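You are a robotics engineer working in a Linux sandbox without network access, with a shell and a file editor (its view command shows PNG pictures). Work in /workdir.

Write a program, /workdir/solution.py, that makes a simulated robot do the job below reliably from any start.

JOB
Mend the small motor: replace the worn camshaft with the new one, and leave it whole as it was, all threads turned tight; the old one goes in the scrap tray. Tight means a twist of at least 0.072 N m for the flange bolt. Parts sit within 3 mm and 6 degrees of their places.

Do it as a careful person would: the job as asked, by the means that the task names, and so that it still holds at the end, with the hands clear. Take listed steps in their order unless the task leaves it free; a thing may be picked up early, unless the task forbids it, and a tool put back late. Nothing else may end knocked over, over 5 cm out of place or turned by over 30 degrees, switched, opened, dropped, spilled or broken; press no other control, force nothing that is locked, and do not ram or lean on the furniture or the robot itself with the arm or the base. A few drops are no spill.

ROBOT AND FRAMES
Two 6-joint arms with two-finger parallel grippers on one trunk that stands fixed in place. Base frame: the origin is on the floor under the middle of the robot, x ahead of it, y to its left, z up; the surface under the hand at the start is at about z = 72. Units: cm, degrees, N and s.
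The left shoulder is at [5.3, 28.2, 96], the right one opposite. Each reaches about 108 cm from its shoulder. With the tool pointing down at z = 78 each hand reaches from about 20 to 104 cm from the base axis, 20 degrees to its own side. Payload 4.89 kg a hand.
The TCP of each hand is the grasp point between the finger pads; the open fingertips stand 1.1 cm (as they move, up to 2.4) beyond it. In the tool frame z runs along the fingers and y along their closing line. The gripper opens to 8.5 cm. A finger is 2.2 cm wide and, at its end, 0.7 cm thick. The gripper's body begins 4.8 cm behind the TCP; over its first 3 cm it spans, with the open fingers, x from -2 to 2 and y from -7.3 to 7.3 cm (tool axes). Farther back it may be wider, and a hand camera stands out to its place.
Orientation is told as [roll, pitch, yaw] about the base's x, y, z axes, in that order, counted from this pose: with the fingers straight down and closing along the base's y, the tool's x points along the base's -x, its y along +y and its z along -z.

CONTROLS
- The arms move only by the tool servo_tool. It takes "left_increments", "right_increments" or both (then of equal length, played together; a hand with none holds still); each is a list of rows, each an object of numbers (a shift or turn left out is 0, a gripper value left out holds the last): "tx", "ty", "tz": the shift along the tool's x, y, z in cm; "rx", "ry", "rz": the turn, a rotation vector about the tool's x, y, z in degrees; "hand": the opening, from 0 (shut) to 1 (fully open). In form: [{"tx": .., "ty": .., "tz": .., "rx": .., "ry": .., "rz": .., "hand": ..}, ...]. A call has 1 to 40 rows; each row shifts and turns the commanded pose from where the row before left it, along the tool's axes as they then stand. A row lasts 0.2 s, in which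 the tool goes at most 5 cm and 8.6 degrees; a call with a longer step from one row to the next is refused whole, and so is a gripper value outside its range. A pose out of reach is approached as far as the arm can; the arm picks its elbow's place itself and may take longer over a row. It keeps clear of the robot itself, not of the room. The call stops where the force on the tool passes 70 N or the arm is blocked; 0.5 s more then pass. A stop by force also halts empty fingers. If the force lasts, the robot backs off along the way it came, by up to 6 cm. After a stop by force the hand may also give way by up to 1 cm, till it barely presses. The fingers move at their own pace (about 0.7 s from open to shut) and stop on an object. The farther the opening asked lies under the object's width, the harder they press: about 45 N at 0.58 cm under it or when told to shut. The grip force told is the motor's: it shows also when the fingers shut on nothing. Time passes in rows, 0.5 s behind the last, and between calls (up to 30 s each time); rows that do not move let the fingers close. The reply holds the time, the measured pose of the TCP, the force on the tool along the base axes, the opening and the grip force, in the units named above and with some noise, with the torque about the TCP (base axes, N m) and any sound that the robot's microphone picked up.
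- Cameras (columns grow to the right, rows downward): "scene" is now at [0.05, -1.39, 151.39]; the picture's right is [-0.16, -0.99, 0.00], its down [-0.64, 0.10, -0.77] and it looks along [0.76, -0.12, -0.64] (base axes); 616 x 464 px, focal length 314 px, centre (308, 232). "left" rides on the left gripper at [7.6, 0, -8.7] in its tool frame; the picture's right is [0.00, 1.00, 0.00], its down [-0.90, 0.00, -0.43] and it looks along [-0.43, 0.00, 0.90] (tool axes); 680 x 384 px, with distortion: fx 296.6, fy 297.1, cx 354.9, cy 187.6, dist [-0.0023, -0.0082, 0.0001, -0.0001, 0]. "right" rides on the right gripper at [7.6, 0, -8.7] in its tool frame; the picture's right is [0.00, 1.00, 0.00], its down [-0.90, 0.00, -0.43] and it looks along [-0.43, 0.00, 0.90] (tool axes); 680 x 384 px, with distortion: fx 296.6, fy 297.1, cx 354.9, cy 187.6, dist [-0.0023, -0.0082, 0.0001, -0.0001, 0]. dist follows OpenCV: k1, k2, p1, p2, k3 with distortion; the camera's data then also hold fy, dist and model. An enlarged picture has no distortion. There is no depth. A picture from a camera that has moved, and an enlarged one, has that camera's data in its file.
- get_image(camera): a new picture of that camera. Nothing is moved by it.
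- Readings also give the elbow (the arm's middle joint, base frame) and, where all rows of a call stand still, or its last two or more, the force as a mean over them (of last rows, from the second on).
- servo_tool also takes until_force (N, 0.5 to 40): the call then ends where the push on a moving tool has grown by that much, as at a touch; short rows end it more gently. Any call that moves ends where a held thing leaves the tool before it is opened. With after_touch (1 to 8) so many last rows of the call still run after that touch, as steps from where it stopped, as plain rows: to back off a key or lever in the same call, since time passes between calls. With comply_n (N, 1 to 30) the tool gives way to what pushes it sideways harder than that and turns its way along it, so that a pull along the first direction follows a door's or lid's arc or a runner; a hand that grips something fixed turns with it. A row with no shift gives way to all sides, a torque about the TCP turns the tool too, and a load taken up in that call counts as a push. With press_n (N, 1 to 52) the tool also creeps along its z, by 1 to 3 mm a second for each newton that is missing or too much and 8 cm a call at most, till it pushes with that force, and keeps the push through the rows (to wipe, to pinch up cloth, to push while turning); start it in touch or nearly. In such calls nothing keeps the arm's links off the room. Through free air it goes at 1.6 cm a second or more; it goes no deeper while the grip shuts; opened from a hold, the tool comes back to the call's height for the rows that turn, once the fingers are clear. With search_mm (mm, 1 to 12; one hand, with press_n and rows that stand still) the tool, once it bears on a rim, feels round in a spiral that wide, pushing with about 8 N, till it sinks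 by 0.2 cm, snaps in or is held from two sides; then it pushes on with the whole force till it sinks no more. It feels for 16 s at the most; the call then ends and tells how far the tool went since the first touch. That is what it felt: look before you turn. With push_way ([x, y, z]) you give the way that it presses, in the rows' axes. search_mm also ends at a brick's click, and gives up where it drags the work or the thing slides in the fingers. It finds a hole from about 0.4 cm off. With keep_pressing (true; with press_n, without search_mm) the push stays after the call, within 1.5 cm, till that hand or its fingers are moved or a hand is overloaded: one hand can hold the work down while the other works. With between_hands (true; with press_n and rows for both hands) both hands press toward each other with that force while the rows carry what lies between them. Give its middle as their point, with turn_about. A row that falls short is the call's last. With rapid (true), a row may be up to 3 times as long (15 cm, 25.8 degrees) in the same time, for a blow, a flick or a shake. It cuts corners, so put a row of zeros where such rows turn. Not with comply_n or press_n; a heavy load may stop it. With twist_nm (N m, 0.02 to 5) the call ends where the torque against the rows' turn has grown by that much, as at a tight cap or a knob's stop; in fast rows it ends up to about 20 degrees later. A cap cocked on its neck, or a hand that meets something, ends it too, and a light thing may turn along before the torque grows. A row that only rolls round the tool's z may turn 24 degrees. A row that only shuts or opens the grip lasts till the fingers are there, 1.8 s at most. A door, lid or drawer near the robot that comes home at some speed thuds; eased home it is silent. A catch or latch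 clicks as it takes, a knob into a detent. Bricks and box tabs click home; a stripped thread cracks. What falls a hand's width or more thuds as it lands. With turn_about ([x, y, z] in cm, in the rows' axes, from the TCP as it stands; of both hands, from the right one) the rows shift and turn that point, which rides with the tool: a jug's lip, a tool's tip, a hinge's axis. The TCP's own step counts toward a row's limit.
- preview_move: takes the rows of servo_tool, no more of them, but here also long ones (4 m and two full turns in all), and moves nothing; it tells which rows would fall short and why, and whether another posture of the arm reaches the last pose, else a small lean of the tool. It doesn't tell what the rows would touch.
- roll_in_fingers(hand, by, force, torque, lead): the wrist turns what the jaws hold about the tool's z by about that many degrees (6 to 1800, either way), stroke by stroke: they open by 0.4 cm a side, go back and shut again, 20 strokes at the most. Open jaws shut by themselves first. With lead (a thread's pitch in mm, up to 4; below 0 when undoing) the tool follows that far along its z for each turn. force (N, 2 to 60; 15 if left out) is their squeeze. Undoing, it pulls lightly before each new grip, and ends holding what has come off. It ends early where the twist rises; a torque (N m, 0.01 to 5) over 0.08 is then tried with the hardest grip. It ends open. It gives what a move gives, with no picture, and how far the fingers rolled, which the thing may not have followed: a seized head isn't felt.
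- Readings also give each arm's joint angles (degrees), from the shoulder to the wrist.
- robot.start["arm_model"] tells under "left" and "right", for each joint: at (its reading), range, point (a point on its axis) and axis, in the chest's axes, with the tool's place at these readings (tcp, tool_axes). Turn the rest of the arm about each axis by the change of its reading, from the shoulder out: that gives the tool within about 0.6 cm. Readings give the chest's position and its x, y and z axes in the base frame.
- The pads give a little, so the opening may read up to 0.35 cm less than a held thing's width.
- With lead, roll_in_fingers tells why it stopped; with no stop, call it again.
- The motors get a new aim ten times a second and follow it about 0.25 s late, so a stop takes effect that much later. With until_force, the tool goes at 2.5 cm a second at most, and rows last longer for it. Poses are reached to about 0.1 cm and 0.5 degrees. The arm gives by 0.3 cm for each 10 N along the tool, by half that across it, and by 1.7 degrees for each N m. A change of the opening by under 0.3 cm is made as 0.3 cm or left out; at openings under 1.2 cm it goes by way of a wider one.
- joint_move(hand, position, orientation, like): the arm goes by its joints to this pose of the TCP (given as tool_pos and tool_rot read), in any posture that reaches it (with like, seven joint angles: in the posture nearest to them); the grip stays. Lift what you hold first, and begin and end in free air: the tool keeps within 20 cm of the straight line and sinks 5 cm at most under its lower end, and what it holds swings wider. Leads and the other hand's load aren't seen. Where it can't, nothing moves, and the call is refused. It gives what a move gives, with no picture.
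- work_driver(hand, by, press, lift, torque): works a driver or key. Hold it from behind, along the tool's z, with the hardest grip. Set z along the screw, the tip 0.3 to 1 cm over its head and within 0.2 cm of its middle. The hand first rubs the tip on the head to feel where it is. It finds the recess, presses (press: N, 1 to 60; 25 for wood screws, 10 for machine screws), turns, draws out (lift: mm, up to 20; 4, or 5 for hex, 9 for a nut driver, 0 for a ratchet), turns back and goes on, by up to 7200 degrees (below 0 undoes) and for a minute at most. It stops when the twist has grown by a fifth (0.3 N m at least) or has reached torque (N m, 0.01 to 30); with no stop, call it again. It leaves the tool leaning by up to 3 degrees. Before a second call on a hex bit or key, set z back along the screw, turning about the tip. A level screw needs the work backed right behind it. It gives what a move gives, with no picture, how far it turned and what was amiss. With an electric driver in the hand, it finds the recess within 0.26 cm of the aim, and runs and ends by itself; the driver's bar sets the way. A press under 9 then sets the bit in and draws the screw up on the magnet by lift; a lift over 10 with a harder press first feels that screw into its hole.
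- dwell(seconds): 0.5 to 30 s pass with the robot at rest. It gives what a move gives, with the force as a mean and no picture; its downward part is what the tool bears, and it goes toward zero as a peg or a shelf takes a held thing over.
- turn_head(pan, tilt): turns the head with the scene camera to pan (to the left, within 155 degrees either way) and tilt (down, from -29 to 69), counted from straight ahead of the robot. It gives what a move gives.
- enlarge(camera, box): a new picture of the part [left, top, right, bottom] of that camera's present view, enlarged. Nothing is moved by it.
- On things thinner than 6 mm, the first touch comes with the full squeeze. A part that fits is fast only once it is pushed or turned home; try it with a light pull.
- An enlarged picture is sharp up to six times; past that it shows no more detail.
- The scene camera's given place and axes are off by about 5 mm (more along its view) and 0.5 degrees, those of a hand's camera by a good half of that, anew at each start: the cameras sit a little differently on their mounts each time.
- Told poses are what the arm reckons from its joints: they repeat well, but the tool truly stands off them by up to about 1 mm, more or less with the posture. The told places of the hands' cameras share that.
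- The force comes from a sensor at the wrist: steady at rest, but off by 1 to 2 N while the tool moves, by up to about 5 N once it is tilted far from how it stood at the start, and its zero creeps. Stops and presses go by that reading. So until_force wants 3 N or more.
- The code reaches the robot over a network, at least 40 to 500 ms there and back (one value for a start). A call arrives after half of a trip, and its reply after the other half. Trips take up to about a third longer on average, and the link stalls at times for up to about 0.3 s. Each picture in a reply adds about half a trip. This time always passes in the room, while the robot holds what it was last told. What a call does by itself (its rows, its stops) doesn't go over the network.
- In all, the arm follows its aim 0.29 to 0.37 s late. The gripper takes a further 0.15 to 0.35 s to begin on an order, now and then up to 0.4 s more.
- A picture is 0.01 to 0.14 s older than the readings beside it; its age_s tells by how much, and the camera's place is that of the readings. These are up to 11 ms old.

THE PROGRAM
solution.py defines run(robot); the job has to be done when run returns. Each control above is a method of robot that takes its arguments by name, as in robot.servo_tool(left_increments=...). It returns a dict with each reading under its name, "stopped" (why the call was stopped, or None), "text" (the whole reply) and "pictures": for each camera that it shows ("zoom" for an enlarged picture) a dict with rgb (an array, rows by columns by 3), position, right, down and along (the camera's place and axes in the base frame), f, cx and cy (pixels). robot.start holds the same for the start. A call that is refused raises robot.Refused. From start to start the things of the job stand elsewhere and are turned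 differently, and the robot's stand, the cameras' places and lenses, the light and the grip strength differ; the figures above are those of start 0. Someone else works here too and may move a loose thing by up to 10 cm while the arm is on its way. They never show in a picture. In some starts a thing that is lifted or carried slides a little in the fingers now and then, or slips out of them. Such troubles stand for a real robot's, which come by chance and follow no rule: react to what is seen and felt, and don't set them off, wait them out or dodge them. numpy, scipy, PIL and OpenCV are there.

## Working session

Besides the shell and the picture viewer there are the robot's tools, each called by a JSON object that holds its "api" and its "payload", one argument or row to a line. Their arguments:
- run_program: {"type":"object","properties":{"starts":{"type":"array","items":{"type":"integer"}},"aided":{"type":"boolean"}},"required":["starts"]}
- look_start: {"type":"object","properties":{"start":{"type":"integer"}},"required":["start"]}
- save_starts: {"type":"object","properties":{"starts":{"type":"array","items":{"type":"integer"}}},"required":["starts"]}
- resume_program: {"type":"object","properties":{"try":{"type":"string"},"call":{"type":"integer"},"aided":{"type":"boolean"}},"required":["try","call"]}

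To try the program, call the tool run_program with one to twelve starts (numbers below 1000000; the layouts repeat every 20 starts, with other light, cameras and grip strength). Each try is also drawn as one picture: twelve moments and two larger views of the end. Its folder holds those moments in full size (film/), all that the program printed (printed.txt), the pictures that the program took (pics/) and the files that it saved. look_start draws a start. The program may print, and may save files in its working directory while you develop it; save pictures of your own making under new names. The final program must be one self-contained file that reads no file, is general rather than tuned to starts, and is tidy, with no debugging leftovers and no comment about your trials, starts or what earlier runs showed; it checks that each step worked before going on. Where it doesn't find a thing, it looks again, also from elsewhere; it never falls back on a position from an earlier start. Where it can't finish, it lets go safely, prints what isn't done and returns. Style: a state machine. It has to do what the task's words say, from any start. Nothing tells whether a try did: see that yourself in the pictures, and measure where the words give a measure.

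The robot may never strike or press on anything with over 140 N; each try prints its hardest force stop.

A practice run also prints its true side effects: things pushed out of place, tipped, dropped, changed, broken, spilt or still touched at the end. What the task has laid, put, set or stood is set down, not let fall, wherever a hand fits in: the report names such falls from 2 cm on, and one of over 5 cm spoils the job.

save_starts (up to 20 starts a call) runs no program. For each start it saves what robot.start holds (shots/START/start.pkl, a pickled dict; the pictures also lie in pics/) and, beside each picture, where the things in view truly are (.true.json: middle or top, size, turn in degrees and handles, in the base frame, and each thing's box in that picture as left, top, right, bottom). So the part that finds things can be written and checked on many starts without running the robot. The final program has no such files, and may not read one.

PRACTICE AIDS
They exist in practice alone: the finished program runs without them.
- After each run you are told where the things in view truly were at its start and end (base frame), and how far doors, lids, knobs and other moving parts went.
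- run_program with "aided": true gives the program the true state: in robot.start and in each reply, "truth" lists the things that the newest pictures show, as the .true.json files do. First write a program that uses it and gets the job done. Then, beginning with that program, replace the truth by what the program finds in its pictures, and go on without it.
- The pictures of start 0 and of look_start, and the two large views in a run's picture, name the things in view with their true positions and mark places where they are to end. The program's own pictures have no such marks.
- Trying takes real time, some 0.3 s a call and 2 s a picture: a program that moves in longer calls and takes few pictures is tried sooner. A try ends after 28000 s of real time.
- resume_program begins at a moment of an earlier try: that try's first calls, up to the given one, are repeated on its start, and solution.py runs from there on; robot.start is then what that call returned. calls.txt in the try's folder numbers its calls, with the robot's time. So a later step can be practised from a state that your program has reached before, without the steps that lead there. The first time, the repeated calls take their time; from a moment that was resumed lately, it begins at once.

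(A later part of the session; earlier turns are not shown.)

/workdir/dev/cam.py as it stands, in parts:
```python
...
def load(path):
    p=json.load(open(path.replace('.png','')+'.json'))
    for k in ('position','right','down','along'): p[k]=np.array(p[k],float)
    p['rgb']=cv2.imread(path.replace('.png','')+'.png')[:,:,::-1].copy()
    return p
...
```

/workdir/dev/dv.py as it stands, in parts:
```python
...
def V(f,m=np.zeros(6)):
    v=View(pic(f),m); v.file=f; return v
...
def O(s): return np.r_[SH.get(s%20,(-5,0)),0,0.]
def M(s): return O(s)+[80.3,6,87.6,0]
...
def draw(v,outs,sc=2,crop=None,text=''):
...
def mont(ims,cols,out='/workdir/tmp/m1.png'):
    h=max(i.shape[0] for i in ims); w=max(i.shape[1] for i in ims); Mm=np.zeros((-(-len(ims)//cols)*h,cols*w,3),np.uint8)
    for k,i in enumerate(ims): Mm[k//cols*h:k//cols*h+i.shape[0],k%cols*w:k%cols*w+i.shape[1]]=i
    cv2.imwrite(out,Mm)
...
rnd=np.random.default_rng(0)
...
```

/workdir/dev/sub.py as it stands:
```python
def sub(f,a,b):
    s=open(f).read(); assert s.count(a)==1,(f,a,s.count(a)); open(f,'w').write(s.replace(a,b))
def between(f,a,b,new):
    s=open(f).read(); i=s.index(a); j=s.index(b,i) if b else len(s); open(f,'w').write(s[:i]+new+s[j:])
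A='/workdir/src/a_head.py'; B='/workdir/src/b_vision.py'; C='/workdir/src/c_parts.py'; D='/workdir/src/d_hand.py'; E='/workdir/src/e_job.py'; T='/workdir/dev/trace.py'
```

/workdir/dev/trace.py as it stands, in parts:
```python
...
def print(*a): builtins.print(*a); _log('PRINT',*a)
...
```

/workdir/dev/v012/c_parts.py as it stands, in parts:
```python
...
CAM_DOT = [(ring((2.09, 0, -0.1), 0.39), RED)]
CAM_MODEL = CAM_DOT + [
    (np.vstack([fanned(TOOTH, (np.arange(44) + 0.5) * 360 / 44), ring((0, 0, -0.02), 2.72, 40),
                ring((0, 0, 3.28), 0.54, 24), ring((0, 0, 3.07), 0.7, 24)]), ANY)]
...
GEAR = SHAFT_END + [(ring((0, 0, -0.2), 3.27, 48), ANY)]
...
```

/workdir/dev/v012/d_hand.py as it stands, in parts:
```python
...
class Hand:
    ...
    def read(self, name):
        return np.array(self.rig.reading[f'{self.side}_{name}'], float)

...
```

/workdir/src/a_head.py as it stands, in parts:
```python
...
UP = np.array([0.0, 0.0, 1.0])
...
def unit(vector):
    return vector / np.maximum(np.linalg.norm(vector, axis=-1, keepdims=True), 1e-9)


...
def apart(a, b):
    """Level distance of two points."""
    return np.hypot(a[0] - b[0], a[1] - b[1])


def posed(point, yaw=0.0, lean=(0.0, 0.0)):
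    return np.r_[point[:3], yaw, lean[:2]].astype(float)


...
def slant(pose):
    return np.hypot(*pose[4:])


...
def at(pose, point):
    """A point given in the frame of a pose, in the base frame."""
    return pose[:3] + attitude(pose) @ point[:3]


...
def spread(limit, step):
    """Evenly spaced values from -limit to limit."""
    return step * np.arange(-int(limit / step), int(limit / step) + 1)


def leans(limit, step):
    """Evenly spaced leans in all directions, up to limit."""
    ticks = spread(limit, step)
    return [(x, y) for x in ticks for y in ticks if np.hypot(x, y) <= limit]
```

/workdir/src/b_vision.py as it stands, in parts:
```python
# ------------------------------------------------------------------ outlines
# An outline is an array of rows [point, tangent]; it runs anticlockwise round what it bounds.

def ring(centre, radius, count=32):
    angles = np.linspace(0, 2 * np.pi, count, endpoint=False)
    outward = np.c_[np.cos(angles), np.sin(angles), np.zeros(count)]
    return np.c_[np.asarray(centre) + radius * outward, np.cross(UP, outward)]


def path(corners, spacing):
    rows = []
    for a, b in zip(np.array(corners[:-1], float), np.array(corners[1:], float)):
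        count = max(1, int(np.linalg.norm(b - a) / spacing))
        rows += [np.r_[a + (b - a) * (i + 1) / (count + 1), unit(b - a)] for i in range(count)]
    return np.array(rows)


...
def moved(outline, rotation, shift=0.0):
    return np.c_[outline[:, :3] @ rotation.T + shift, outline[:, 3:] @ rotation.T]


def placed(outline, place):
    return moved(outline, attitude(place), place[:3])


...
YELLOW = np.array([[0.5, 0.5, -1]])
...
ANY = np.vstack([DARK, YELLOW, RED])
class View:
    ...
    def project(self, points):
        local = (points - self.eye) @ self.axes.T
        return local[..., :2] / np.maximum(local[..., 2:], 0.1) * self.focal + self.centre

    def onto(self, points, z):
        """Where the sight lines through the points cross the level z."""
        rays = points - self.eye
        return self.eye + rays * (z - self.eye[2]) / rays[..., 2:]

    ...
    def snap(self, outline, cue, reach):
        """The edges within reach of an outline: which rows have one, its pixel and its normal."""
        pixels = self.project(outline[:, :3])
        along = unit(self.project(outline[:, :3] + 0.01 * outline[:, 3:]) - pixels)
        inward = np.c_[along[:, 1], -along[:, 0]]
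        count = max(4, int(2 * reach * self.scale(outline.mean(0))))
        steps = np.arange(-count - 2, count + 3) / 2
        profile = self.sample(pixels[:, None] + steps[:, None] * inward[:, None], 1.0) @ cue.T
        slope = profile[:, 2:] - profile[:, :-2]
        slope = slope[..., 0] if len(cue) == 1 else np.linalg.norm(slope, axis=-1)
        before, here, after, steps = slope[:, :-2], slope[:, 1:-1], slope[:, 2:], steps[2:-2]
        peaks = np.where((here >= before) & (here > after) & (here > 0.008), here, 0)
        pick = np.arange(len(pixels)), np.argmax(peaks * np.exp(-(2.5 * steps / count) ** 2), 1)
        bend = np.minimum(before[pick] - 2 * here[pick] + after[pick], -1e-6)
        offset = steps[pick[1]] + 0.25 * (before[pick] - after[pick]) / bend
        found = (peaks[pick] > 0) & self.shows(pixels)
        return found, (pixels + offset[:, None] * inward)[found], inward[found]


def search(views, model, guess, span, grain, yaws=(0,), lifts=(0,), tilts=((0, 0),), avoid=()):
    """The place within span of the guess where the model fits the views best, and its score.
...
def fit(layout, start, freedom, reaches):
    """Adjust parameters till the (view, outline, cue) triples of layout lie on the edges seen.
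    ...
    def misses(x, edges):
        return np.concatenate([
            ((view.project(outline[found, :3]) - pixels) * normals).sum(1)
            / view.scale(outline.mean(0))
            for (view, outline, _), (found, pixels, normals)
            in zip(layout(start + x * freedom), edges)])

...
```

```bash
cd /workdir && cat dev/trace.py dev/inject.py dev/h1.py dev/dv.py dev/stat.py; diff dev/v012/a_head.py src/a_head.py; diff dev/v012/b_vision.py src/b_vision.py; ls runs | tail -40; ls tmp
```

```text
# ======== dev tracing (not part of the final program)
import builtins, traceback, time
_L=[None,None,None]
def _log(*a):
    builtins.print('[%.0f]'%_L[1].rig.reading['clock'],*a,file=_L[0]); _L[0].flush()
def _f(v,n=2): return '['+' '.join('%g'%x for x in np.round(np.array(v,float).ravel(),n))+']'
def print(*a): builtins.print(*a); _log('PRINT',*a)
def _wrap(obj,name,fn):
    old=obj[name] if isinstance(obj,dict) else getattr(obj,name)
    def new(*a,**k): return fn(old,*a,**k)
    if isinstance(obj,dict): obj[name]=new
    else: setattr(obj,name,new)
def _truth(part,p):
    key={'bolt':'bolt','cover':'cover','collar':'collar','worn camshaft':'worn','new camshaft':'new cam'}.get(part.name,'zzz')
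    ts=[t for t in (_L[2] or []) if key in t['name'] and 'centre' in t]
    if not ts: return ''
    t=min(ts,key=lambda t:apart(t['centre'],p)); off={'bolt':(0,0,2.45),'cover':(-1.0,-.1,.2),'collar':(0,0,.3)}.get(key,(0,0,1.53))
    q=np.r_[t['centre'],t['yaw']]; q[:3]=at(q,off); d=p-q; d[3]={'bolt':wrap(d[3],60),'cover':wrap(d[3]-90),'collar':0}.get(key,wrap(d[3]))
    return 'err'+_f(d)+' tilt %s'%t.get('tilt')
def _locate(old,views,part,guess):
    t=time.process_time(); p,s=old(views,part,guess); _log('LOCATE',part.name,_f(p),'d',_f(p-guess),'score %.2f'%s,_truth(part,p),'%.1fs'%(time.process_time()-t)); return p,s
def _search(old,*a,**k):
    import sys
    r=old(*a,**k); c=sys._getframe(2).f_code.co_name
    ld=_L[1].left.load or _L[1].right.load
    if c not in('locate','calibrate_mount'): _log('SEARCH',c,_f(r[0]),'d',_f(r[0]-a[2]),'score %.2f'%r[1],_truth(ld,r[0]) if ld else '')
    return r
def _val(n):
    def f(old,*a,**k):
        r=old(*a,**k); _log(n,*[_f(x) for x in (r if isinstance(r,tuple) else [r])]); return r
    return f
def _play(old,h,rows,**k):
    import sys
    fr=sys._getframe(2); c=fr.f_code.co_name+'<'+fr.f_back.f_code.co_name
    try: return old(h,rows,**k)
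    finally:
        r=h.rig.reading; extra=[l for l in r['text'].split('\n') if not l.startswith(('left_','right_','clock','chest','head pan','left joints','right joints'))]
        _log('  ',h.side[0],c,len(rows),_f(h.pose[:3]),_f(h.pose[3:],1),'F',_f(h.read('force')),'T',h.read('wrist_torque')[2],'gap',h.read('finger_gap'),k or '',' | '.join(extra)[:110].replace('the force on the tool changed by as much as was asked','force').split('; the commanded')[0])
def _state(n):
    def f(old,s): _log('==',n); return old(s)
    return f
_wrap(globals(),'locate',_locate); _wrap(globals(),'search',_search); _wrap(Hand,'play',_play)
for _n in ('calibrate_mount','clutter','tray_filling'): _wrap(globals(),_n,_val(_n))
for _s in State: _wrap(Repair,_s.name.lower(),_state(_s.name))
class _Spy:
    def __init__(s,r): s._r=r
    def __getattr__(s,n):
        a=getattr(s._r,n)
        if n not in('get_image','enlarge'): return a
        def f(**k):
            r=a(**k); _L[2]=r.get('truth'); return r
        return f
def _hook(job): pass
def run(robot):
    _L[0]=open('log.txt','w'); _L[1]=Repair(_Spy(robot)); _hook(_L[1])
    try: _L[1].run()
    except Exception: print(traceback.format_exc()[-700:])
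    _log('END')


# ======== dev: injected drops
_DROP={}
def _inject(old,h,rows,**k):
    if h.load in _DROP and 'press_n' not in k:
        rows=[dict(r) for r in rows]
        for i,r in enumerate(rows):
            _DROP[h.load]-=np.linalg.norm([r.get(a,0) for a in('tx','ty','tz')])
            if _DROP[h.load]<0:
                del _DROP[h.load]; r['hand']=min(1,(h.load.width+2)/8.5); rows=rows[:i+2]+STILL; _log('INJECT'); break
    return old(h,rows,**k)
_wrap(Hand,'play',_inject)
def _hook(job):
    rnd=np.random.default_rng(int(job.left.pose[0]*1000)); robot=job.rig.robot
    def record(hand,part,key,d):
        job.free_hands(); at_=hand.pose
        hand.move(hand.pose_at(levelled(hand.pose,job.clearance+6),hand.pose[3]))
        job.overlook(hand,at_[:4]); ts=[t for t in _L[2] if key in t['name'] or (part is COVER and 'bolt' in t['name'])]
        if not ts: robot.get_image(camera='scene'); ts=[t for t in _L[2] if key in t['name']]
        _log('DROPPED',key,'d %.0f'%d,'hand',_f(at_[:3]-job.motor[:3],1),*[(t['name'][:4],_f(t['centre']-job.motor[:3],1),t['yaw'],t.get('tilt')) for t in ts]); _log('TRUTH',ts)
        if ts:
            p=np.r_[ts[0]['centre'],0]; pt=levelled(p,max(job.clearance,p[2]+9))
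            for sw in (-50,50):
                job.travel(hand,hand.pose_at(pt,hand.heading(pt)+sw),8.5); hand.look(p,part.radius+1)
            _log('LOCATE fallen',key,_f(p),'d [0 0 0 0]')
    def go():
        st=State.SURVEY
        while st!=State.SCRAP_WORN:
            try: st=getattr(job,st.name.lower())()
            except Trouble as t: _log('TROUBLE',t); job.free_hands()
        for fn,hand,part,key,d in((job.scrap_worn,job.right,WORN,'worn',rnd.uniform(6,36)),(job.fit_new,job.right,NEW,'new cam',rnd.uniform(5,34)),(job.fit_cover,job.left,COVER,'cover',rnd.uniform(22,42))):
            _DROP[part]=d
            try: fn()
            except Trouble as t: _log('TROUBLE',t)
            try: record(hand,part,key,d)
            except Trouble as t: _log('TROUBLE',t)
    job.run=go
import sys,glob,pickle,json,re,os,time
for f in sorted(glob.glob('/workdir/src/[a-c]_*.py')): exec(open(f).read())
def pic(f):
    p=json.load(open(f[:-4]+'.json')); p['rgb']=cv2.imread(f)[:,:,::-1].copy(); return p
def V(f,m=np.zeros(6)):
    v=View(pic(f),m); v.file=f; return v
SH={0:(0,0),14:(0,0),15:(-5,-5),19:(-10,-5),**{k:(-10,5) for k in (1,10,11,13,18)}}
def O(s): return np.r_[SH.get(s%20,(-5,0)),0,0.]
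def M(s): return O(s)+[80.3,6,87.6,0]
S8=(0,1,4,5,6,7,8,9,10,14,15,19)
def files(s,kind,run='008'): return sorted(glob.glob(f'/workdir/runs/{run}_start{s}/pics/*_{kind}.png'),key=lambda f:int(os.path.basename(f).split('_')[0]))
def draw(v,outs,sc=2,crop=None,text=''):
    im=np.clip(np.exp(v.log)-25,0,255).astype(np.uint8)[:,:,::-1]
    if crop:
        px=v.project(outs[0][:,:3]); c=(px.min(0)+px.max(0))/2; sc=crop/((px.max(0)-px.min(0)).max()*1.3+10); W=H=crop; off=np.array([crop/2,crop/2])-c*sc
    else: W,H=(v.size*sc).astype(int); off=np.ones(2)*(sc-1)/2
    im=cv2.warpAffine(im,np.array([[sc,0,off[0]],[0,sc,off[1]]],float),(int(W),int(H)),flags=cv2.INTER_CUBIC)
    for o,c in zip(outs,[(0,0,255),(255,0,0),(0,255,0),(255,0,255)]*9):
        for p in v.project(o[:,:3])*sc+off:
            if abs(p).max()<5000: cv2.circle(im,(int(p[0]*16),int(p[1]*16)),14,c,-1,cv2.LINE_AA,4)
    if text: cv2.putText(im,text,(2,12),0,0.42,(255,255,255),3); cv2.putText(im,text,(2,12),0,0.42,(160,0,0),1)
    return im
def mont(ims,cols,out='/workdir/tmp/m1.png'):
    h=max(i.shape[0] for i in ims); w=max(i.shape[1] for i in ims); Mm=np.zeros((-(-len(ims)//cols)*h,cols*w,3),np.uint8)
    for k,i in enumerate(ims): Mm[k//cols*h:k//cols*h+i.shape[0],k%cols*w:k%cols*w+i.shape[1]]=i
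    cv2.imwrite(out,Mm)
CAMT={'left':np.array([7.59,-0.015,-8.58]),'right':np.array([7.515,0.068,-8.755])}
CAMA=np.array([[0,1,0],[-0.9028,0,-0.4301],[-0.4301,0,0.9028]])
def tool(v,h):
    R=v.told_axes.T@CAMA; return R,v.told_eye-R@CAMT[h]
np.set_printoptions(precision=3,suppress=True,linewidth=200)
def top(v,c,half,n=480,grid=1,rel=None):
    res=2*half/n; t=(np.arange(n)-(n-1)/2)*res; X,Y=np.meshgrid(c[0]-t,c[1]-t,indexing='ij')
    uv=v.project(np.stack([X,Y,np.full_like(X,c[2])],-1)).astype(np.float32)
    im=cv2.remap(np.clip(np.exp(v.log)-25,0,255).astype(np.uint8),uv,None,cv2.INTER_CUBIC)[:,:,::-1].copy()
    for x in np.arange(-int(half/grid),int(half/grid)+1)*grid:
        i=int(round(-x/res+(n-1)/2)); cv2.putText(im,'%g'%x,(0,i+4),0,0.35,(0,255,0),1); cv2.putText(im,'%g'%x,(i-5,10),0,0.35,(0,255,0),1)
        for y in np.arange(-int(half/grid),int(half/grid)+1)*grid: cv2.circle(im,(int(round(-y/res+(n-1)/2)),i),1,(255,0,0),-1)
    return im
X8=pickle.load(open('/workdir/tmp/cal.pkl','rb'))
def nth(k,h):
    for s in S8:
        fs=sorted(glob.glob(f'/workdir/runs/008_start{s}/pics/*.png'))
        n=len(fs)-(2 if s in (5,6,8,10,15,19) else 0)
        if k+33<n: yield s,V(fs[k+33],X8[s,h][4:] if h else np.zeros(6))
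def ln(a,b,n): return path([a,b],np.linalg.norm(np.subtract(a,b))/(n+.5))
rnd=np.random.default_rng(0)
def rep(n,res):
    e=np.array([r[0] for r in res]); s=np.array([r[1] for r in res])
    print(f'{n:14s} n={len(s)} score {s.min():.2f}..{np.median(s):.2f}..{s.max():.2f} mean',e.mean(0).round(2),'max',abs(e).max(0).round(2),flush=True)
def J(p,a): return p+np.r_[rnd.uniform(-a,a,2),0,0]
def dims(name,items,f,d0,reaches=(.2,.1,.06),fr=.5):
    vs=[(v,np.array(p,float)+O(s)+np.r_[(X8[s,h][:4]-M(s))[:3],0]) for k,h,p in items for s,v in nth(k,h)]
    def lay(d):
        m=f(d); return [(v,placed(o,p),c) for v,p in vs for o,c in m]
    d=fit(lay,d0,np.ones(len(d0))*fr,reaches); print(name,d); return d
R='right';L='left'
def mounts(d):
    ms=[np.array(re.search(r'\[([^\]]*)\]',l.split('calibrate_mount')[1]).group(1).split(),float) for l in open(f'/workdir/runs/{d}/log.txt') if 'calibrate_mount' in l]
    return {'right':ms[-2],'left':ms[-1]}
def locs(d,name):
    """(views, guess, place, line) of each LOCATE of that part in a try"""
    calls=[(float(l.split()[1]),int(l.split()[0])) for l in open(f'/workdir/runs/{d}/calls.txt') if 'enlarge' in l or 'get_image' in l]
    m=mounts(d)
    h='right'
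    for l in open(f'/workdir/runs/{d}/log.txt'):
        if ' look<' in l: h='left' if ' l look' in l else 'right'
        if 'LOCATE '+name in l:
            t=float(l[1:l.index(']')]); b=[np.array(x.split(),float) for x in re.findall(r'\[([^\]]*)\]',l)[1:3]]
            ks=[k for tt,k in calls if tt<t+2.5][-2:]
            yield [V(pfile(d,k),m[h]) for k in ks],b[0]-b[1],b[0],l.strip()
def pfile(d,k):
    order=[int(l.split()[0]) for l in open(f'/workdir/runs/{d}/calls.txt') if 'enlarge' in l or 'get_image' in l]
    fs=sorted((f for f in glob.glob(f'/workdir/runs/{d}/pics/*.png') if not os.path.basename(f).startswith('000_')),key=lambda f:int(os.path.basename(f).split('_')[0]))
    return fs[order.index(k)]
import sys,glob,re,numpy as np,collections
np.set_printoptions(precision=2,suppress=True)
D=collections.defaultdict(list); odd=collections.Counter()
for run in sys.argv[1:]:
  for f in sorted(glob.glob(f'/workdir/runs/{run}_start*/log.txt')):
    st=''; s=f.split('/')[-2]
    for l in open(f):
        if '] == ' in l: st=l.split()[-1]
        m=re.match(r'\[\d+\] (LOCATE [a-z ]+?|SEARCH \w+) \[.*score ([\d.-]+) ?(?:err\[([^\]]*)\])?',l)
        if m: D[st,m[1]].append((float(m[2]),np.array(m[3].split(),float) if m[3] else None,s))
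        for k in ('sound','leant','out of reach','blocked','hardest','search_mm','heard','thud','crack'):
            if k in l: odd[s,st,k]+=1
for k,v in D.items():
    sc=np.array([x[0] for x in v]); e=np.array([x[1] for x in v if x[1] is not None and x[0]>0.2])
    print(f'{k[0]:13s} {k[1]:22s} n={len(v):3d} {np.sort(sc)[:3]} med {np.median(sc):.2f}', *(('mean',e.mean(0),'max',abs(e).max(0)) if len(e) else ()))
print(dict(odd))
7,8c7,8
< Lengths are in cm and angles in degrees.  A place is [x, y, z, yaw] in the base frame; a pose of a
< hand is the place of its fingertips followed by its lean, a turn about x and y.
---
> Lengths are in cm and angles in degrees.  A pose is [x, y, z, yaw, lean about x, lean about y] in
> the base frame.  That of a hand is taken at its fingertips; that of a part is called its place.
48,50c48,49
< def at(place, point):
<     """A point of a part, given in the part's own frame, in the base frame."""
<     return place[:3] + turn(place[3] * UP) @ np.asarray(point, float)
---
> def posed(point, yaw=0.0, lean=(0.0, 0.0)):
>     return np.r_[point[:3], yaw, lean[:2]].astype(float)
53,54c52,54
< def raised(place, height):
<     return np.r_[place[:2], place[2] + height, place[3:]]
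---
> def attitude(pose):
>     """The rotation matrix of a pose."""
>     return turn([*pose[4:], 0]) @ turn(pose[3] * UP)
57,58c57,91
< def levelled(place, z):
<     return np.r_[place[:2], z, place[3:]]
---
> def slant(pose):
>     return np.hypot(*pose[4:])
> 
> 
> def framed(point, rotation):
>     """The pose at a point with the given rotation matrix."""
>     lean = unit(np.cross(UP, rotation[:, 2])) * np.degrees(np.arccos(min(rotation[2, 2], 1)))
>     return posed(point, bearing(turn(-lean) @ rotation[:, 0]), lean)
> 
> 
> def at(pose, point):
>     """A point given in the frame of a pose, in the base frame."""
>     return pose[:3] + attitude(pose) @ point[:3]
> 
> 
> def compose(pose, local):
>     """A pose given in the frame of another, in the base frame."""
>     return framed(at(pose, local), attitude(pose) @ attitude(local))
> 
> 
> def inverse(pose):
>     return framed(-pose[:3] @ attitude(pose), attitude(pose).T)
> 
> 
> def backed(pose, length):
>     """A pose moved up its own axis."""
>     return np.r_[at(pose, length * UP), pose[3:]]
> 
> 
> def raised(pose, height):
>     return levelled(pose, pose[2] + height)
> 
> 
> def levelled(pose, z):
>     return np.r_[pose[:2], z, pose[3:]]
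63a97,102
> 
> 
> def leans(limit, step):
>     """Evenly spaced leans in all directions, up to limit."""
>     ticks = spread(limit, step)
>     return [(x, y) for x in ticks for y in ticks if np.hypot(x, y) <= limit]
27c27
<     return moved(outline, turn(place[3] * UP), place[:3])
---
>     return moved(outline, attitude(place), place[:3])
96,102c96,103
<     def scores(self, model, guess, cells, grain, yaws):
<         """How well edges run along the model, for each yaw and each cell round the guess."""
<         def flatten(outline, yaw):
<             outline = placed(outline, guess + [0, 0, 0, yaw])
<             points = self.onto(outline[:, :3], guess[2])
<             along = unit(self.onto(outline[:, :3] + 0.01 * outline[:, 3:], guess[2]) - points)
<             return np.rint((points - guess[:3]) / grain).astype(int), 1j * along[:, 0] - along[:, 1]
---
>     def scores(self, model, places, cells, grain):
>         """How well edges run along the model, for each place and each cell round their one point."""
>         centre = places[0][:3]
> 
>         def flatten(outline):
>             points = self.onto(outline[:, :3], centre[2])
>             along = unit(self.onto(outline[:, :3] + 0.01 * outline[:, 3:], centre[2]) - points)
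>             return np.rint((points - centre) / grain).astype(int), 1j * along[:, 0] - along[:, 1]
107c108
<         flats = [[flatten(outline, yaw) for yaw in yaws] for outline, _ in model]
---
>         flats = [[flatten(placed(outline, place)) for place in places] for outline, _ in model]
109c110
<         image, seen = self.plan(guess, cells + rim, grain)
---
>         image, seen = self.plan(centre, cells + rim, grain)
112c113
<         total = np.zeros((len(yaws), 2 * cells + 1, 2 * cells + 1))
---
>         total = np.zeros((len(places), 2 * cells + 1, 2 * cells + 1))
142c143
< def search(views, model, guess, span, grain, yaws=(0,), lifts=(0,), avoid=()):
---
> def search(views, model, guess, span, grain, yaws=(0,), lifts=(0,), tilts=((0, 0),), avoid=()):
145c146,147
<     avoid lists discs (centre, radius) that are left out.
---
>     yaws, lifts and tilts are tried in addition to the guess's own; avoid lists discs (centre,
>     radius) that are left out.
151,152c153,154
<         level = guess + [0, 0, lift, 0]
<         total = np.mean([view.scores(model, level, cells, grain, yaws) for view in views], axis=0)
---
>         places = [guess + [0, 0, lift, yaw, *tilt] for yaw in yaws for tilt in tilts]
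>         total = np.mean([view.scores(model, places, cells, grain) for view in views], axis=0)
157c159
<             best = np.array([xs[j, i], ys[j, i], level[2], level[3] + yaws[k]]), total[k, j, i]
---
>             best = np.r_[xs[j, i], ys[j, i], places[k][2:]], total[k, j, i]
009_start1
009_start2
009_start3
009_start4
009_start5
009_start6
009_start7
009_start8
010_start0
010_start1
010_start15
010_start19
010_start2
010_start3
011_start3
012_start10
012_start11
012_start14
012_start19
012_start2
012_start3
012_start4
012_start5
012_start6
012_start7
012_start8
012_start9
013_start20
013_start21
013_start22
013_start23
013_start24
013_start25
013_start26
013_start27
013_start28
013_start29
013_start35
013_start39
014_start9
a.png
a.py
cal.pkl
fallen.pkl
m0.png
m1.png
m2.png
m3.png
m4.png
m_open.png
m_zoom.png
mont.py
sift.pkl
sl.py
t1.py
t2.py
```

```bash
cd /workdir && cat tmp/t2.py; python3 - <<'E'
import pickle,numpy as np
D=pickle.load(open('tmp/fallen.pkl','rb'))
SH={0:(0,0),14:(0,0),15:(-5,-5),19:(-10,-5),**{k:(-10,5) for k in (1,10,11,13,18)}}
print(D[0])
for i,d in enumerate(D):
    t=d['truth']; m=np.r_[SH.get(d['s']%20,(-5,0)),0]+[80.3,6,87.6]
    print(i,d['s'],d['name'],np.round(t['centre']-m,1),t['yaw'],t.get('tilt'),len(d['files']))
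E
grep -h -B3 "slipped out" runs/012*/log.txt runs/010*/log.txt | grep -v INJECT | cut -c1-170 | head -40
```

```text
exec(open('dev/dv.py').read())
data=pickle.load(open('tmp/fallen.pkl','rb'))
def sides(z0,z1,r,sp): return fanned(path([(r,0,z0),(r,0,z1)],sp),range(0,360,45))
def mk(cue):
    return {'base':SHAFT_END+[(ring((0,0,-.2),3.27,48),cue)],
     'sides':[(np.vstack([ring((0,0,3.15),.65,16),sides(.6,3.1,.7,.6)]),ANY),(ring((0,0,-.2),3.27,48),cue)],
     'grey':[(ring((0,0,3.1),.68,16),-YELLOW),(ring((0,0,-.2),3.27,48),cue)],
     'two':[(np.vstack([ring((0,0,3.15),.65,24),sides(.6,3.1,.7,.6)]),ANY),(np.vstack([ring((0,0,-.1),3.27,40),ring((0,0,-1.1),3.27,40)]),cue)]}
RUST=np.array([[.3,-.65,-.65]])
for x in data:
    if 'cam' not in x['name']: continue
    t=x['truth']; v=V(x['files'][0],x['mount']); g=posed(np.r_[t['centre'][:2]+rnd.uniform(-5,5,2),79.5])
    if t['tilt']<5 and t['centre'][2]>82: continue
    out=f"{x['s']} {x['name'][:4]} {t['tilt']:3d} "; t0=time.time()
    for cue in ([YELLOW] if 'new' in x['name'] else [ANY,RUST]):
      for n,m in mk(cue).items():
        p,s=search([v],m,g,14,.2,lifts=(-2,2.5),tilts=leans(66,16))
        out+=f"| {s:.2f} {apart(at(p,-1.53*UP),t['centre']):4.1f} {slant(p):2.0f} "
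    print(out,'%.0f'%(time.time()-t0),flush=True)
{'s': 20, 'name': 'worn camshaft', 'truth': {'name': 'worn camshaft', 'centre': [81.0, -15.1, 76.8], 'size': [6.5, 6.5, 9.6], 'yaw': 28.0, 'tilt': 52, 'foot_top_z': [70.6, 83.0]}, 'files': ['/workdir/runs/013_start20/pics/352_right.png', '/workdir/runs/013_start20/pics/355_zoom.png', '/workdir/runs/013_start20/pics/358_zoom.png'], 'mount': array([-0.05, -0.17, -0.23,  0.09, -0.02, -0.24])}
0 20 worn camshaft [  0.7 -21.1 -10.8] 28.0 52 3
1 20 new camshaft [ -4.8 -23.5  -8.9] -1.0 0 3
2 20 side cover [  2.5  22.7 -11.5] -93.0 0 3
3 21 worn camshaft [-1.2 -4.8 -4.7] 78.0 1 3
4 21 new camshaft [ -3.2 -15.8  -9.3] 37.0 0 3
5 21 side cover [ -1.   31.1 -12.3] 103.0 172 3
6 22 worn camshaft [ -2.9 -12.8 -11.5] 102.0 63 3
7 22 new camshaft [-1.2 -4.8 -4.7] 82.0 0 3
8 22 side cover [ 1.6 15.7 -6. ] -93.0 41 3
9 23 worn camshaft [  0.9 -22.4 -10.9] 6.0 53 3
10 23 new camshaft [ -4.1 -22.8  -8.4] -13.0 14 3
11 23 side cover [ -2.   29.5 -12.3] 117.0 172 3
12 24 worn camshaft [  4.9 -29.2  -8.9] 1.0 0 3
13 24 new camshaft [-1.2 -4.8 -4.7] 78.0 1 3
14 24 side cover [0.3 6.6 0.7] -95.0 38 3
15 25 worn camshaft [  4.9 -29.4  -8.9] 1.0 0 3
16 25 new camshaft [ -2.5 -16.  -11.5] 38.0 63 3
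17 25 side cover [  2.1  18.8 -11.5] -89.0 0 3
18 26 worn camshaft [-1.2 -4.8 -4.7] 84.0 0 3
19 26 new camshaft [ -4.8 -23.5  -8.9] 11.0 0 3
20 26 side cover [ -4.2  30.  -12.3] 123.0 171 3
21 27 worn camshaft [  5.8 -29.4  -8.9] -6.0 0 3
22 27 new camshaft [-1.8 -6.3 -5.4] 63.0 32 3
23 27 side cover [-0.6 17.5 -7.8] -97.0 25 3
24 28 worn camshaft [ 0.1 -6.3 -5.4] 83.0 32 3
25 28 new camshaft [ -4.8 -23.6  -8.9] 10.0 0 3
26 28 side cover [  2.4  26.9 -12.3] 95.0 172 3
27 29 worn camshaft [ -2.8 -17.1 -11.5] 88.0 63 3
28 29 new camshaft [  3.9 -17.5 -10.7] 60.0 128 3
29 29 side cover [ -1.8  32.8 -12.4] 100.0 169 3
30 35 worn camshaft [-1.2 -4.8 -4.7] 77.0 0 3
31 39 worn camshaft [  1.6 -16.7 -11.5] 3.0 63 3
32 39 new camshaft [ -3.9 -18.1  -9.3] 20.0 0 3
33 39 side cover [ 1.7 15.8 -6. ] -92.0 41 3
[643]    r move<take 13 [79.03 1.24 87.57] [75.3 0.1 -0.2] F [1.3 -0.2 0.2] T 0.01 gap 2.35 {'until_force': 15} 
[646]    r move<take 7 [78.99 1.26 93.05] [75.3 0.1 -0.2] F [1 0 -0.4] T 0.01 gap 2.35  
[649]    r move<carry 15 [57.11 -1.71 93.11] [-0.8 -0.2 -0.3] F [1.7 -0.3 0.3] T 0.02 gap 0.0  heard: thud | stopped in row 15 (right hand): the held thing left the tool
[649] PRINT Trying to take off the thrust collar: the collar slipped out of the fingers.
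--
[991]    l grip<take 1 [75.36 28.63 76.31] [12 -0.2 0.4] F [-1.4 0.7 1.5] T -0.17 gap 4.71  
[994]    l move<take 13 [75.37 28.68 79.18] [12.1 -0.1 0.4] F [-0.2 0.2 -6.2] T 0.01 gap 4.71 {'until_force': 15} 
[996]    l move<take 16 [75.41 28.58 83.33] [12.1 -0.1 0.1] F [-0.5 0.3 0.3] T -0.02 gap 3.13  stopped in row 5 (left hand): the held thing left the tool
[996] PRINT Trying to put the cover back: the cover slipped out of the fingers.
--
[774]    r grip<take 1 [54.92 -2.9 72.01] [23.8 0.2 -0.1] F [0 -1.6 2.4] T 0.01 gap 2.35  
[777]    r move<take 13 [54.85 -2.91 74.94] [23.8 0.3 -0.1] F [-0.5 -0.5 -0.6] T -0.02 gap 2.35 {'until_force': 15} 
[779]    r move<take 16 [54.91 -2.88 83.86] [23.8 0.3 -0.1] F [-0.4 -0.3 -0.5] T -0.03 gap 0.0  stopped in row 8 (right hand): the held thing left the tool
[779] PRINT Trying to put the thrust collar back: the collar slipped out of the fingers.
--
[905]    l grip<take 1 [76.82 27.86 76.46] [13 -0.2 -0.1] F [-1.1 -1 0.6] T 0.05 gap 4.73  
[909]    l move<take 13 [76.88 27.88 79.37] [13 -0.2 -0.1] F [0.1 -0.5 -6.6] T -0.01 gap 4.73 {'until_force': 15} 
[912]    l move<take 16 [76.83 27.9 93.23] [13 -0.1 -0.3] F [0.2 -0.6 -0.7] T 0.0 gap 2.41  heard: thud | stopped in row 12 (left hand): the held thing left the tool
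[912] PRINT Trying to put the cover back: the cover slipped out of the fingers.
```

```bash
cd /workdir && python3 - <<'E'
exec(open('dev/sub.py').read())
sub('dev/dv.py',"def O(s): return np.r_[SH.get(s%20,(-5,0)),0,0.]","def O(s): return np.r_[SH.get(s%20,(-5,0)),0,0.,0,0]")
sub('dev/dv.py',"[80.3,6,87.6,0]","[80.3,6,87.6,0,0,0]")
exec(open('dev/dv.py').read())
D=pickle.load(open('tmp/fallen.pkl','rb'))
ims=[]
for i in (0,6,16,22,27,28,14,8):
    d=D[i]
    for f in d['files'][:2]:
        im=cv2.imread(f); ims.append(cv2.resize(im,(480,271),interpolation=cv2.INTER_AREA))
mont(ims,4)
E
```

```text
(no output)
```

View /workdir/tmp/m1.png

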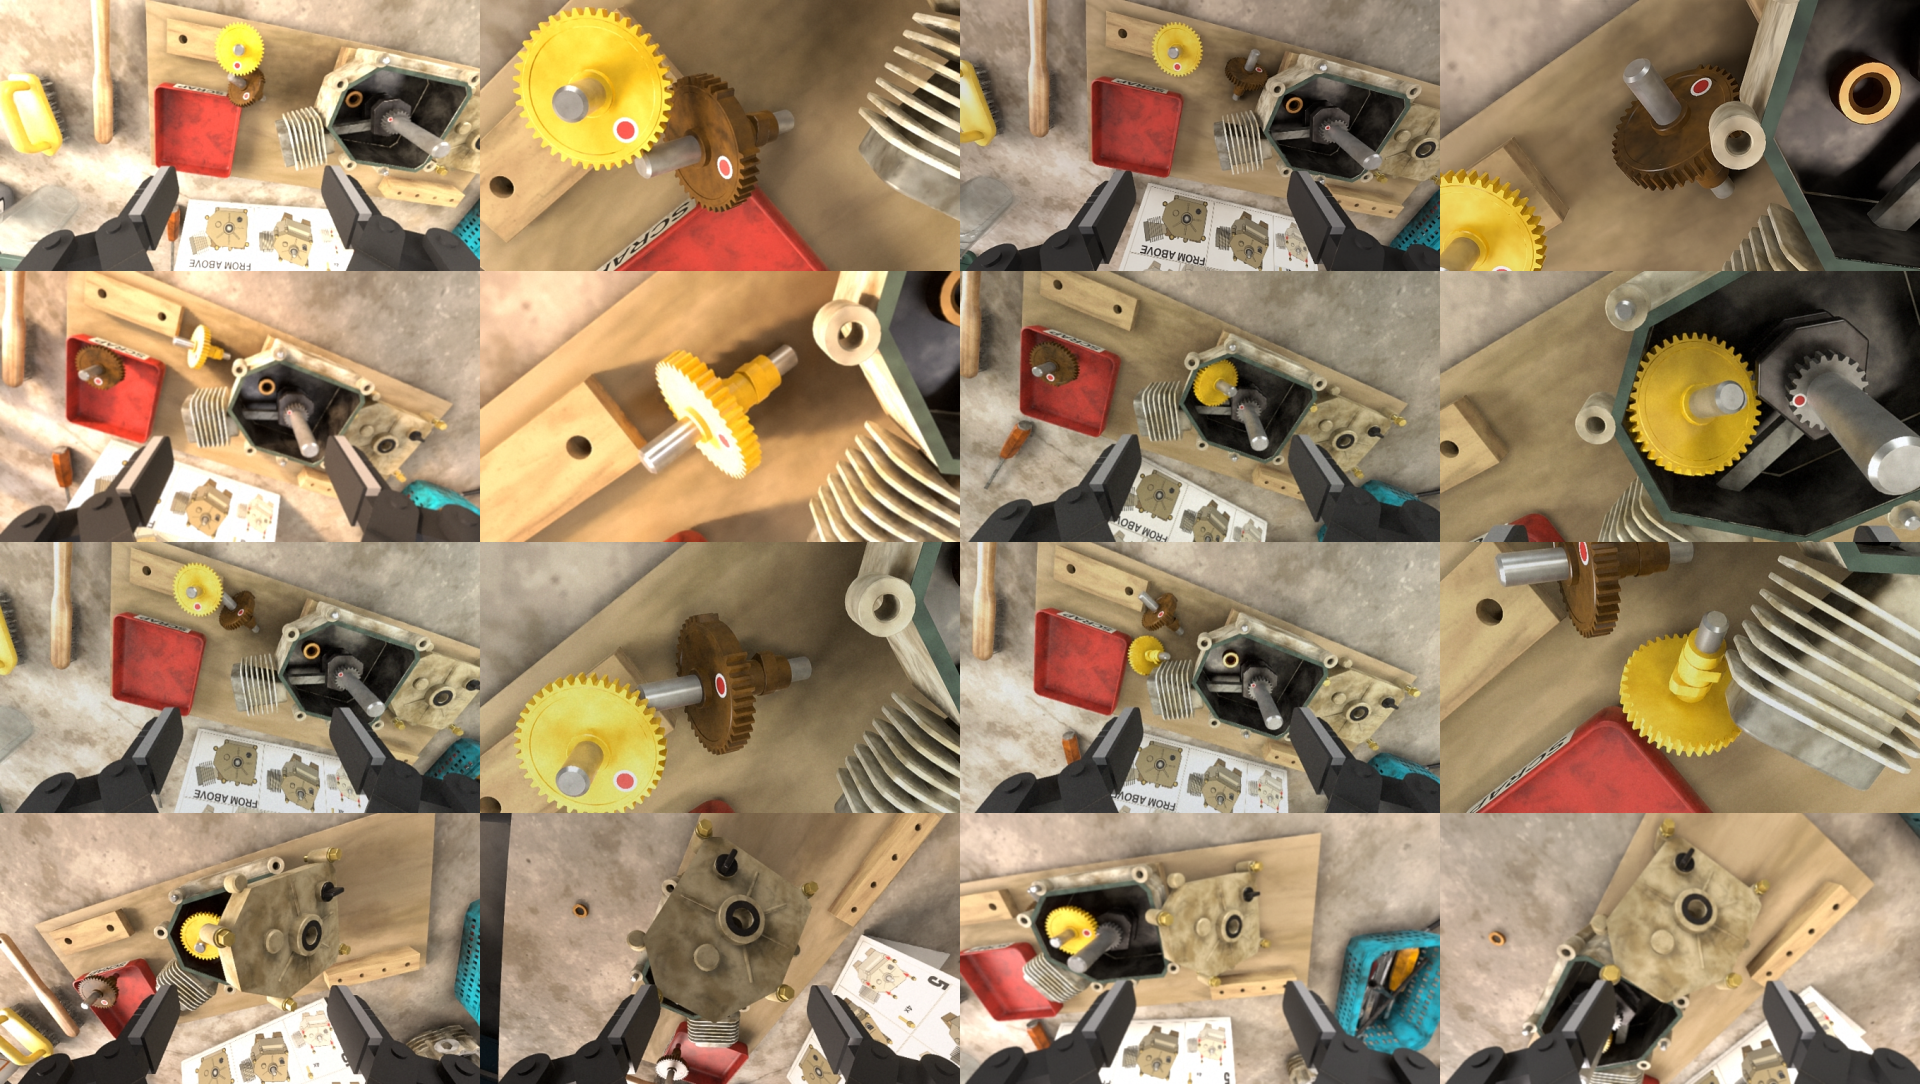

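```bash
cd /workdir && python3 - <<'E'
exec(open('dev/sub.py').read())
sub(B,"""# An outline is an array of rows [point, tangent]; it runs anticlockwise round what it bounds.
""","""# An outline is an array of rows [point, tangent, girth]; it runs anticlockwise round what it
# bounds.  With a girth it is the core of a rounded edge, which shows that much farther out.
""")
sub(B,"def ring(centre, radius, count=32):","def ring(centre, radius, count=32, girth=0.0):")
sub(B,"np.cross(UP, outward)]","np.cross(UP, outward), [girth] * count]")
sub(B,"def path(corners, spacing):","def path(corners, spacing, girth=0.0):")
sub(B,"""        rows += [np.r_[a + (b - a) * (i + 1) / (count + 1), unit(b - a)] for i in range(count)]
""","""        rows += [np.r_[point, unit(b - a), girth] for point in np.linspace(a, b, count + 2)[1:-1]]
""")
sub(B,"outline[:, 3:] @ rotation.T]","outline[:, 3:6] @ rotation.T, outline[:, 6]]")
sub(B,"""    def onto(self, points, z):""","""    def contour(self, outline):
        \"\"\"The points of an outline as it shows from here, and those a little farther along it.\"\"\"
        core, tangents, girths = np.split(outline, [3, 6], axis=1)
        points = core + girths * unit(np.cross(core - self.eye, tangents))
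        return np.array([points, points + 0.01 * tangents])

    def onto(self, points, z):""")
sub(B,"""            points = self.onto(outline[:, :3], centre[2])
            along = unit(self.onto(outline[:, :3] + 0.01 * outline[:, 3:], centre[2]) - points)
""","""            points, ahead = self.onto(self.contour(outline), centre[2])
            along = unit(ahead - points)
""")
sub(B,"""        pixels = self.project(outline[:, :3])
        along = unit(self.project(outline[:, :3] + 0.01 * outline[:, 3:]) - pixels)
""","""        pixels, ahead = self.project(self.contour(outline))
        along = unit(ahead - pixels)
""")
sub(B,"((view.project(outline[found, :3]) - pixels) * normals).sum(1)","((view.project(view.contour(outline)[0, found]) - pixels) * normals).sum(1)")
E
cat > tmp/t2.py <<'E'
exec(open('dev/dv.py').read())
data=pickle.load(open('tmp/fallen.pkl','rb'))
def rod(z0,z1,sp,g=.7): return path([(0,0,z0),(0,0,z1),(0,0,z0)],sp,g)
def mk(cue):
    return {'grey':[(ring((0,0,3.1),.68,16),-YELLOW),(ring((0,0,-.2),3.27,48),cue)],
     'tube':[(np.vstack([ring((0,0,3.1),.68,12),rod(.3,3.2,.35)]),-YELLOW),(ring((0,0,-.5),2.75,48,.52),cue)],
     'tubeA':[(np.vstack([ring((0,0,3.1),.68,12),rod(.3,3.2,.35)]),ANY),(ring((0,0,-.5),2.75,48,.52),cue)]}
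RUST=np.array([[.3,-.65,-.65]])
for i,x in enumerate(data):
    if 'cam' not in x['name']: continue
    t=x['truth']; v=V(x['files'][0],x['mount']); g=posed(np.r_[t['centre'][:2]+rnd.uniform(-5,5,2),79.5])
    if t['tilt']<5 and i not in(4,12,32): continue
    out=f"{i:2d} {x['name'][:4]} {t['tilt']:3d} "; t0=time.time()
    for cue in ([YELLOW] if 'new' in x['name'] else [ANY,RUST]):
      for n,m in mk(cue).items():
        av=[(at(M(x['s']),np.array((-4.8,-23.5,0))),3)]*('worn' in x['name'])
        p,s=search([v],m,posed(np.r_[t['centre'][:2],79.5]),2,.2,lifts=(-3,0,3),tilts=leans(66,16))
        q,s2=search([v],m,g,14,.2,lifts=(-3,0,3),tilts=leans(66,16),avoid=av+[(t['centre'],3.5)])
        out+=f"| {s:.2f} {s2:.2f} {apart(at(p,-1.53*UP),t['centre']):3.1f} {slant(p):2.0f} "
    print(out,'%.0f'%(time.time()-t0),flush=True)
E
python3 tmp/t2.py
```

```text
 0 worn  52 | 0.60 0.58 1.6 51 | 0.69 0.50 0.4 58 | 0.58 0.53 0.4 58 | 0.70 0.67 0.5 58 | 0.75 0.62 0.3 58 | 0.64 0.59 0.3 58  14
 4 new    0 | 0.92 0.72 0.8  0 | 0.89 0.66 0.6  0 | 0.78 0.61 0.4 32  7
 6 worn  63 | 0.59 0.66 0.6 64 | 0.66 0.58 0.6 64 | 0.55 0.62 0.0 64 | 0.73 0.77 0.2 36 | 0.74 0.71 0.5 64 | 0.65 0.76 0.8 16  12
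 9 worn  53 | 0.56 0.64 1.0 58 | 0.61 0.56 1.0 23 | 0.53 0.59 0.4 16 | 0.66 0.72 0.2 58 | 0.68 0.65 0.3 58 | 0.60 0.66 2.0 36  12
10 new   14 | 0.84 0.72 0.4  0 | 0.87 0.64 0.2 16 | 0.80 0.54 0.2 16  6
12 worn   0 | 0.88 0.76 0.2  0 | 0.86 0.57 0.6  0 | 0.80 0.55 0.6  0 | 0.55 0.67 3.3 36 | 0.60 0.66 3.4 36 | 0.47 0.65 2.6 66  12
16 new   63 | 0.60 0.66 3.2 48 | 0.56 0.70 1.5 66 | 0.52 0.58 0.9 64  6
22 new   32 | 0.83 0.73 1.0 16 | 0.87 0.66 1.0 16 | 0.82 0.49 1.0 16  6
24 worn  32 | 0.69 0.56 1.6 16 | 0.75 0.53 1.6 16 | 0.66 0.53 1.5 16 | 0.70 0.73 2.9 32 | 0.60 0.63 0.6  0 | 0.55 0.66 2.3 66  12
27 worn  63 | 0.63 0.60 0.3 45 | 0.72 0.58 0.5 45 | 0.60 0.58 0.5 45 | 0.82 0.70 1.5 16 | 0.81 0.59 0.5 45 | 0.70 0.70 1.1 23  13
28 new  128 | 0.86 0.65 2.2 45 | 0.86 0.59 1.6 58 | 0.80 0.58 2.0 45  7
31 worn  63 | 0.57 0.62 0.4 64 | 0.63 0.54 0.8 64 | 0.55 0.62 0.8 64 | 0.64 0.74 2.6 45 | 0.70 0.69 0.8 48 | 0.58 0.79 0.8 48  12
32 new    0 | 0.82 0.59 0.4 16 | 0.84 0.61 0.3 16 | 0.75 0.54 0.6  0  6
```

```bash
cd /workdir && cat > tmp/t3.py <<'E'
exec(open('dev/dv.py').read())
data=pickle.load(open('tmp/fallen.pkl','rb'))
def rod(z0,z1,sp,g=.7): return path([(0,0,z0),(0,0,z1),(0,0,z0)],sp,g)
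def mk(cue): return [(np.vstack([ring((0,0,3.1),.68,12),rod(.3,3.2,.35)]),-YELLOW),(ring((0,0,-.5),2.75,48,.52),cue)]
def lay(views,model): return lambda x:[(v,placed(o,x),c) for v in views for o,c in model]
ims=[]
for i,x in enumerate(data):
    if 'cam' not in x['name']: continue
    t=x['truth']; vs=[V(f,x['mount']) for f in x['files'][1:]]; g=posed(np.r_[t['centre'][:2]+rnd.uniform(-1,1,2),79.5])
    if t['tilt']<5 and i not in(4,12,32): continue
    out=f"{i:2d} {x['name'][:4]} {t['tilt']:3d} "; t0=time.time()
    def rp(p,s): 
        global out; out+=f"| {s:.2f} {np.linalg.norm(at(p,-1.53*UP)-t['centre']):3.1f} {slant(p):4.1f} "
    m=mk(YELLOW if 'new' in x['name'] else ANY)
    p,s=search(vs,m,g,3.5,.2,lifts=spread(5,1),tilts=leans(66,13)); rp(p,s)
    fr=[.5,.5,.5,10,5,5]
    p=fit(lay(vs,m),p,fr,.2*np.array([2.5,1.8,1.3])); rp(*search(vs,m,p,0,.2))
    p,s=search(vs,GEAR+CAM_DOT,p,.6,.12,spread(179,5),spread(.6,.48)); rp(p,s)
    p,s=search(vs,CAM_MODEL,p,.42,.035,spread(13.5,1.5),spread(.42,.14)); rp(p,s)
    p=fit(lay(vs,CAM_MODEL),p,fr,.035*np.array([2.5,1.8,1.3])); rp(*search(vs,CAM_MODEL,p,0,.035))
    print(out,'%.0f'%(time.time()-t0),flush=True)
    ims+=[draw(v,[placed(o,p) for o,_ in CAM_MODEL[::-1]],crop=300,text=str(i)) for v in vs]
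mont(ims,6)
E
python3 tmp/t3.py
```

```text
 0 worn  52 | 0.65 0.4 46.9 | 0.64 0.2 49.6 | 0.60 0.2 49.6 | 0.25 0.2 49.6 | 0.28 0.2 50.7  10
 4 new    0 | 0.89 0.7  0.0 | 0.79 0.6  0.1 | 0.78 0.6  0.1 | 0.51 0.3  0.1 | 0.57 0.1  1.0  9
 6 worn  63 | 0.62 0.3 65.0 | 0.54 0.2 63.8 | 0.61 0.2 63.8 | 0.26 0.2 63.8 | 0.23 0.1 63.0  9
 9 worn  53 | 0.63 0.4 55.2 | 0.61 0.4 54.8 | 0.60 0.3 54.8 | 0.26 0.3 54.8 | 0.26 0.3 54.8  9
10 new   14 | 0.90 0.8 13.0 | 0.92 0.3 12.4 | 0.65 0.3 12.4 | 0.41 0.3 12.4 | 0.44 0.2 14.0  9
12 worn   0 | 0.92 0.3  0.0 | 0.90 0.3  1.1 | 0.82 0.4  1.1 | 0.43 0.1  1.1 | 0.48 0.1  0.6  11
16 new   63 | 0.48 1.6 41.1 | 0.49 1.6 40.2 | 0.26 1.9 40.2 | 0.16 2.1 40.2 | 0.16 2.1 39.6  9
22 new   32 | 0.89 0.2 29.1 | 0.80 0.6 33.4 | 0.54 0.3 33.4 | 0.23 0.3 33.4 | 0.24 0.3 33.8  10
24 worn  32 | 0.73 0.3 26.0 | 0.69 0.2 24.3 | 0.47 0.2 24.3 | 0.14 0.4 24.3 | 0.12 0.4 24.2  9
27 worn  63 | 0.60 0.8 65.0 | 0.59 0.3 59.4 | 0.49 0.3 59.4 | 0.24 0.5 59.4 | 0.25 0.5 60.2  7
28 new  128 | 0.76 2.3 36.8 | 0.76 2.2 36.1 | 0.49 1.7 36.1 | 0.18 1.6 36.1 | 0.17 1.6 36.4  7
31 worn  63 | 0.60 0.3 65.0 | 0.53 0.4 59.9 | 0.56 0.3 59.9 | 0.30 0.3 59.9 | 0.28 0.2 60.3  9
32 new    0 | 0.75 0.9 13.0 | 0.70 0.5  6.3 | 0.77 0.5  6.3 | 0.35 0.2  6.3 | 0.35 0.2  6.4  10
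```

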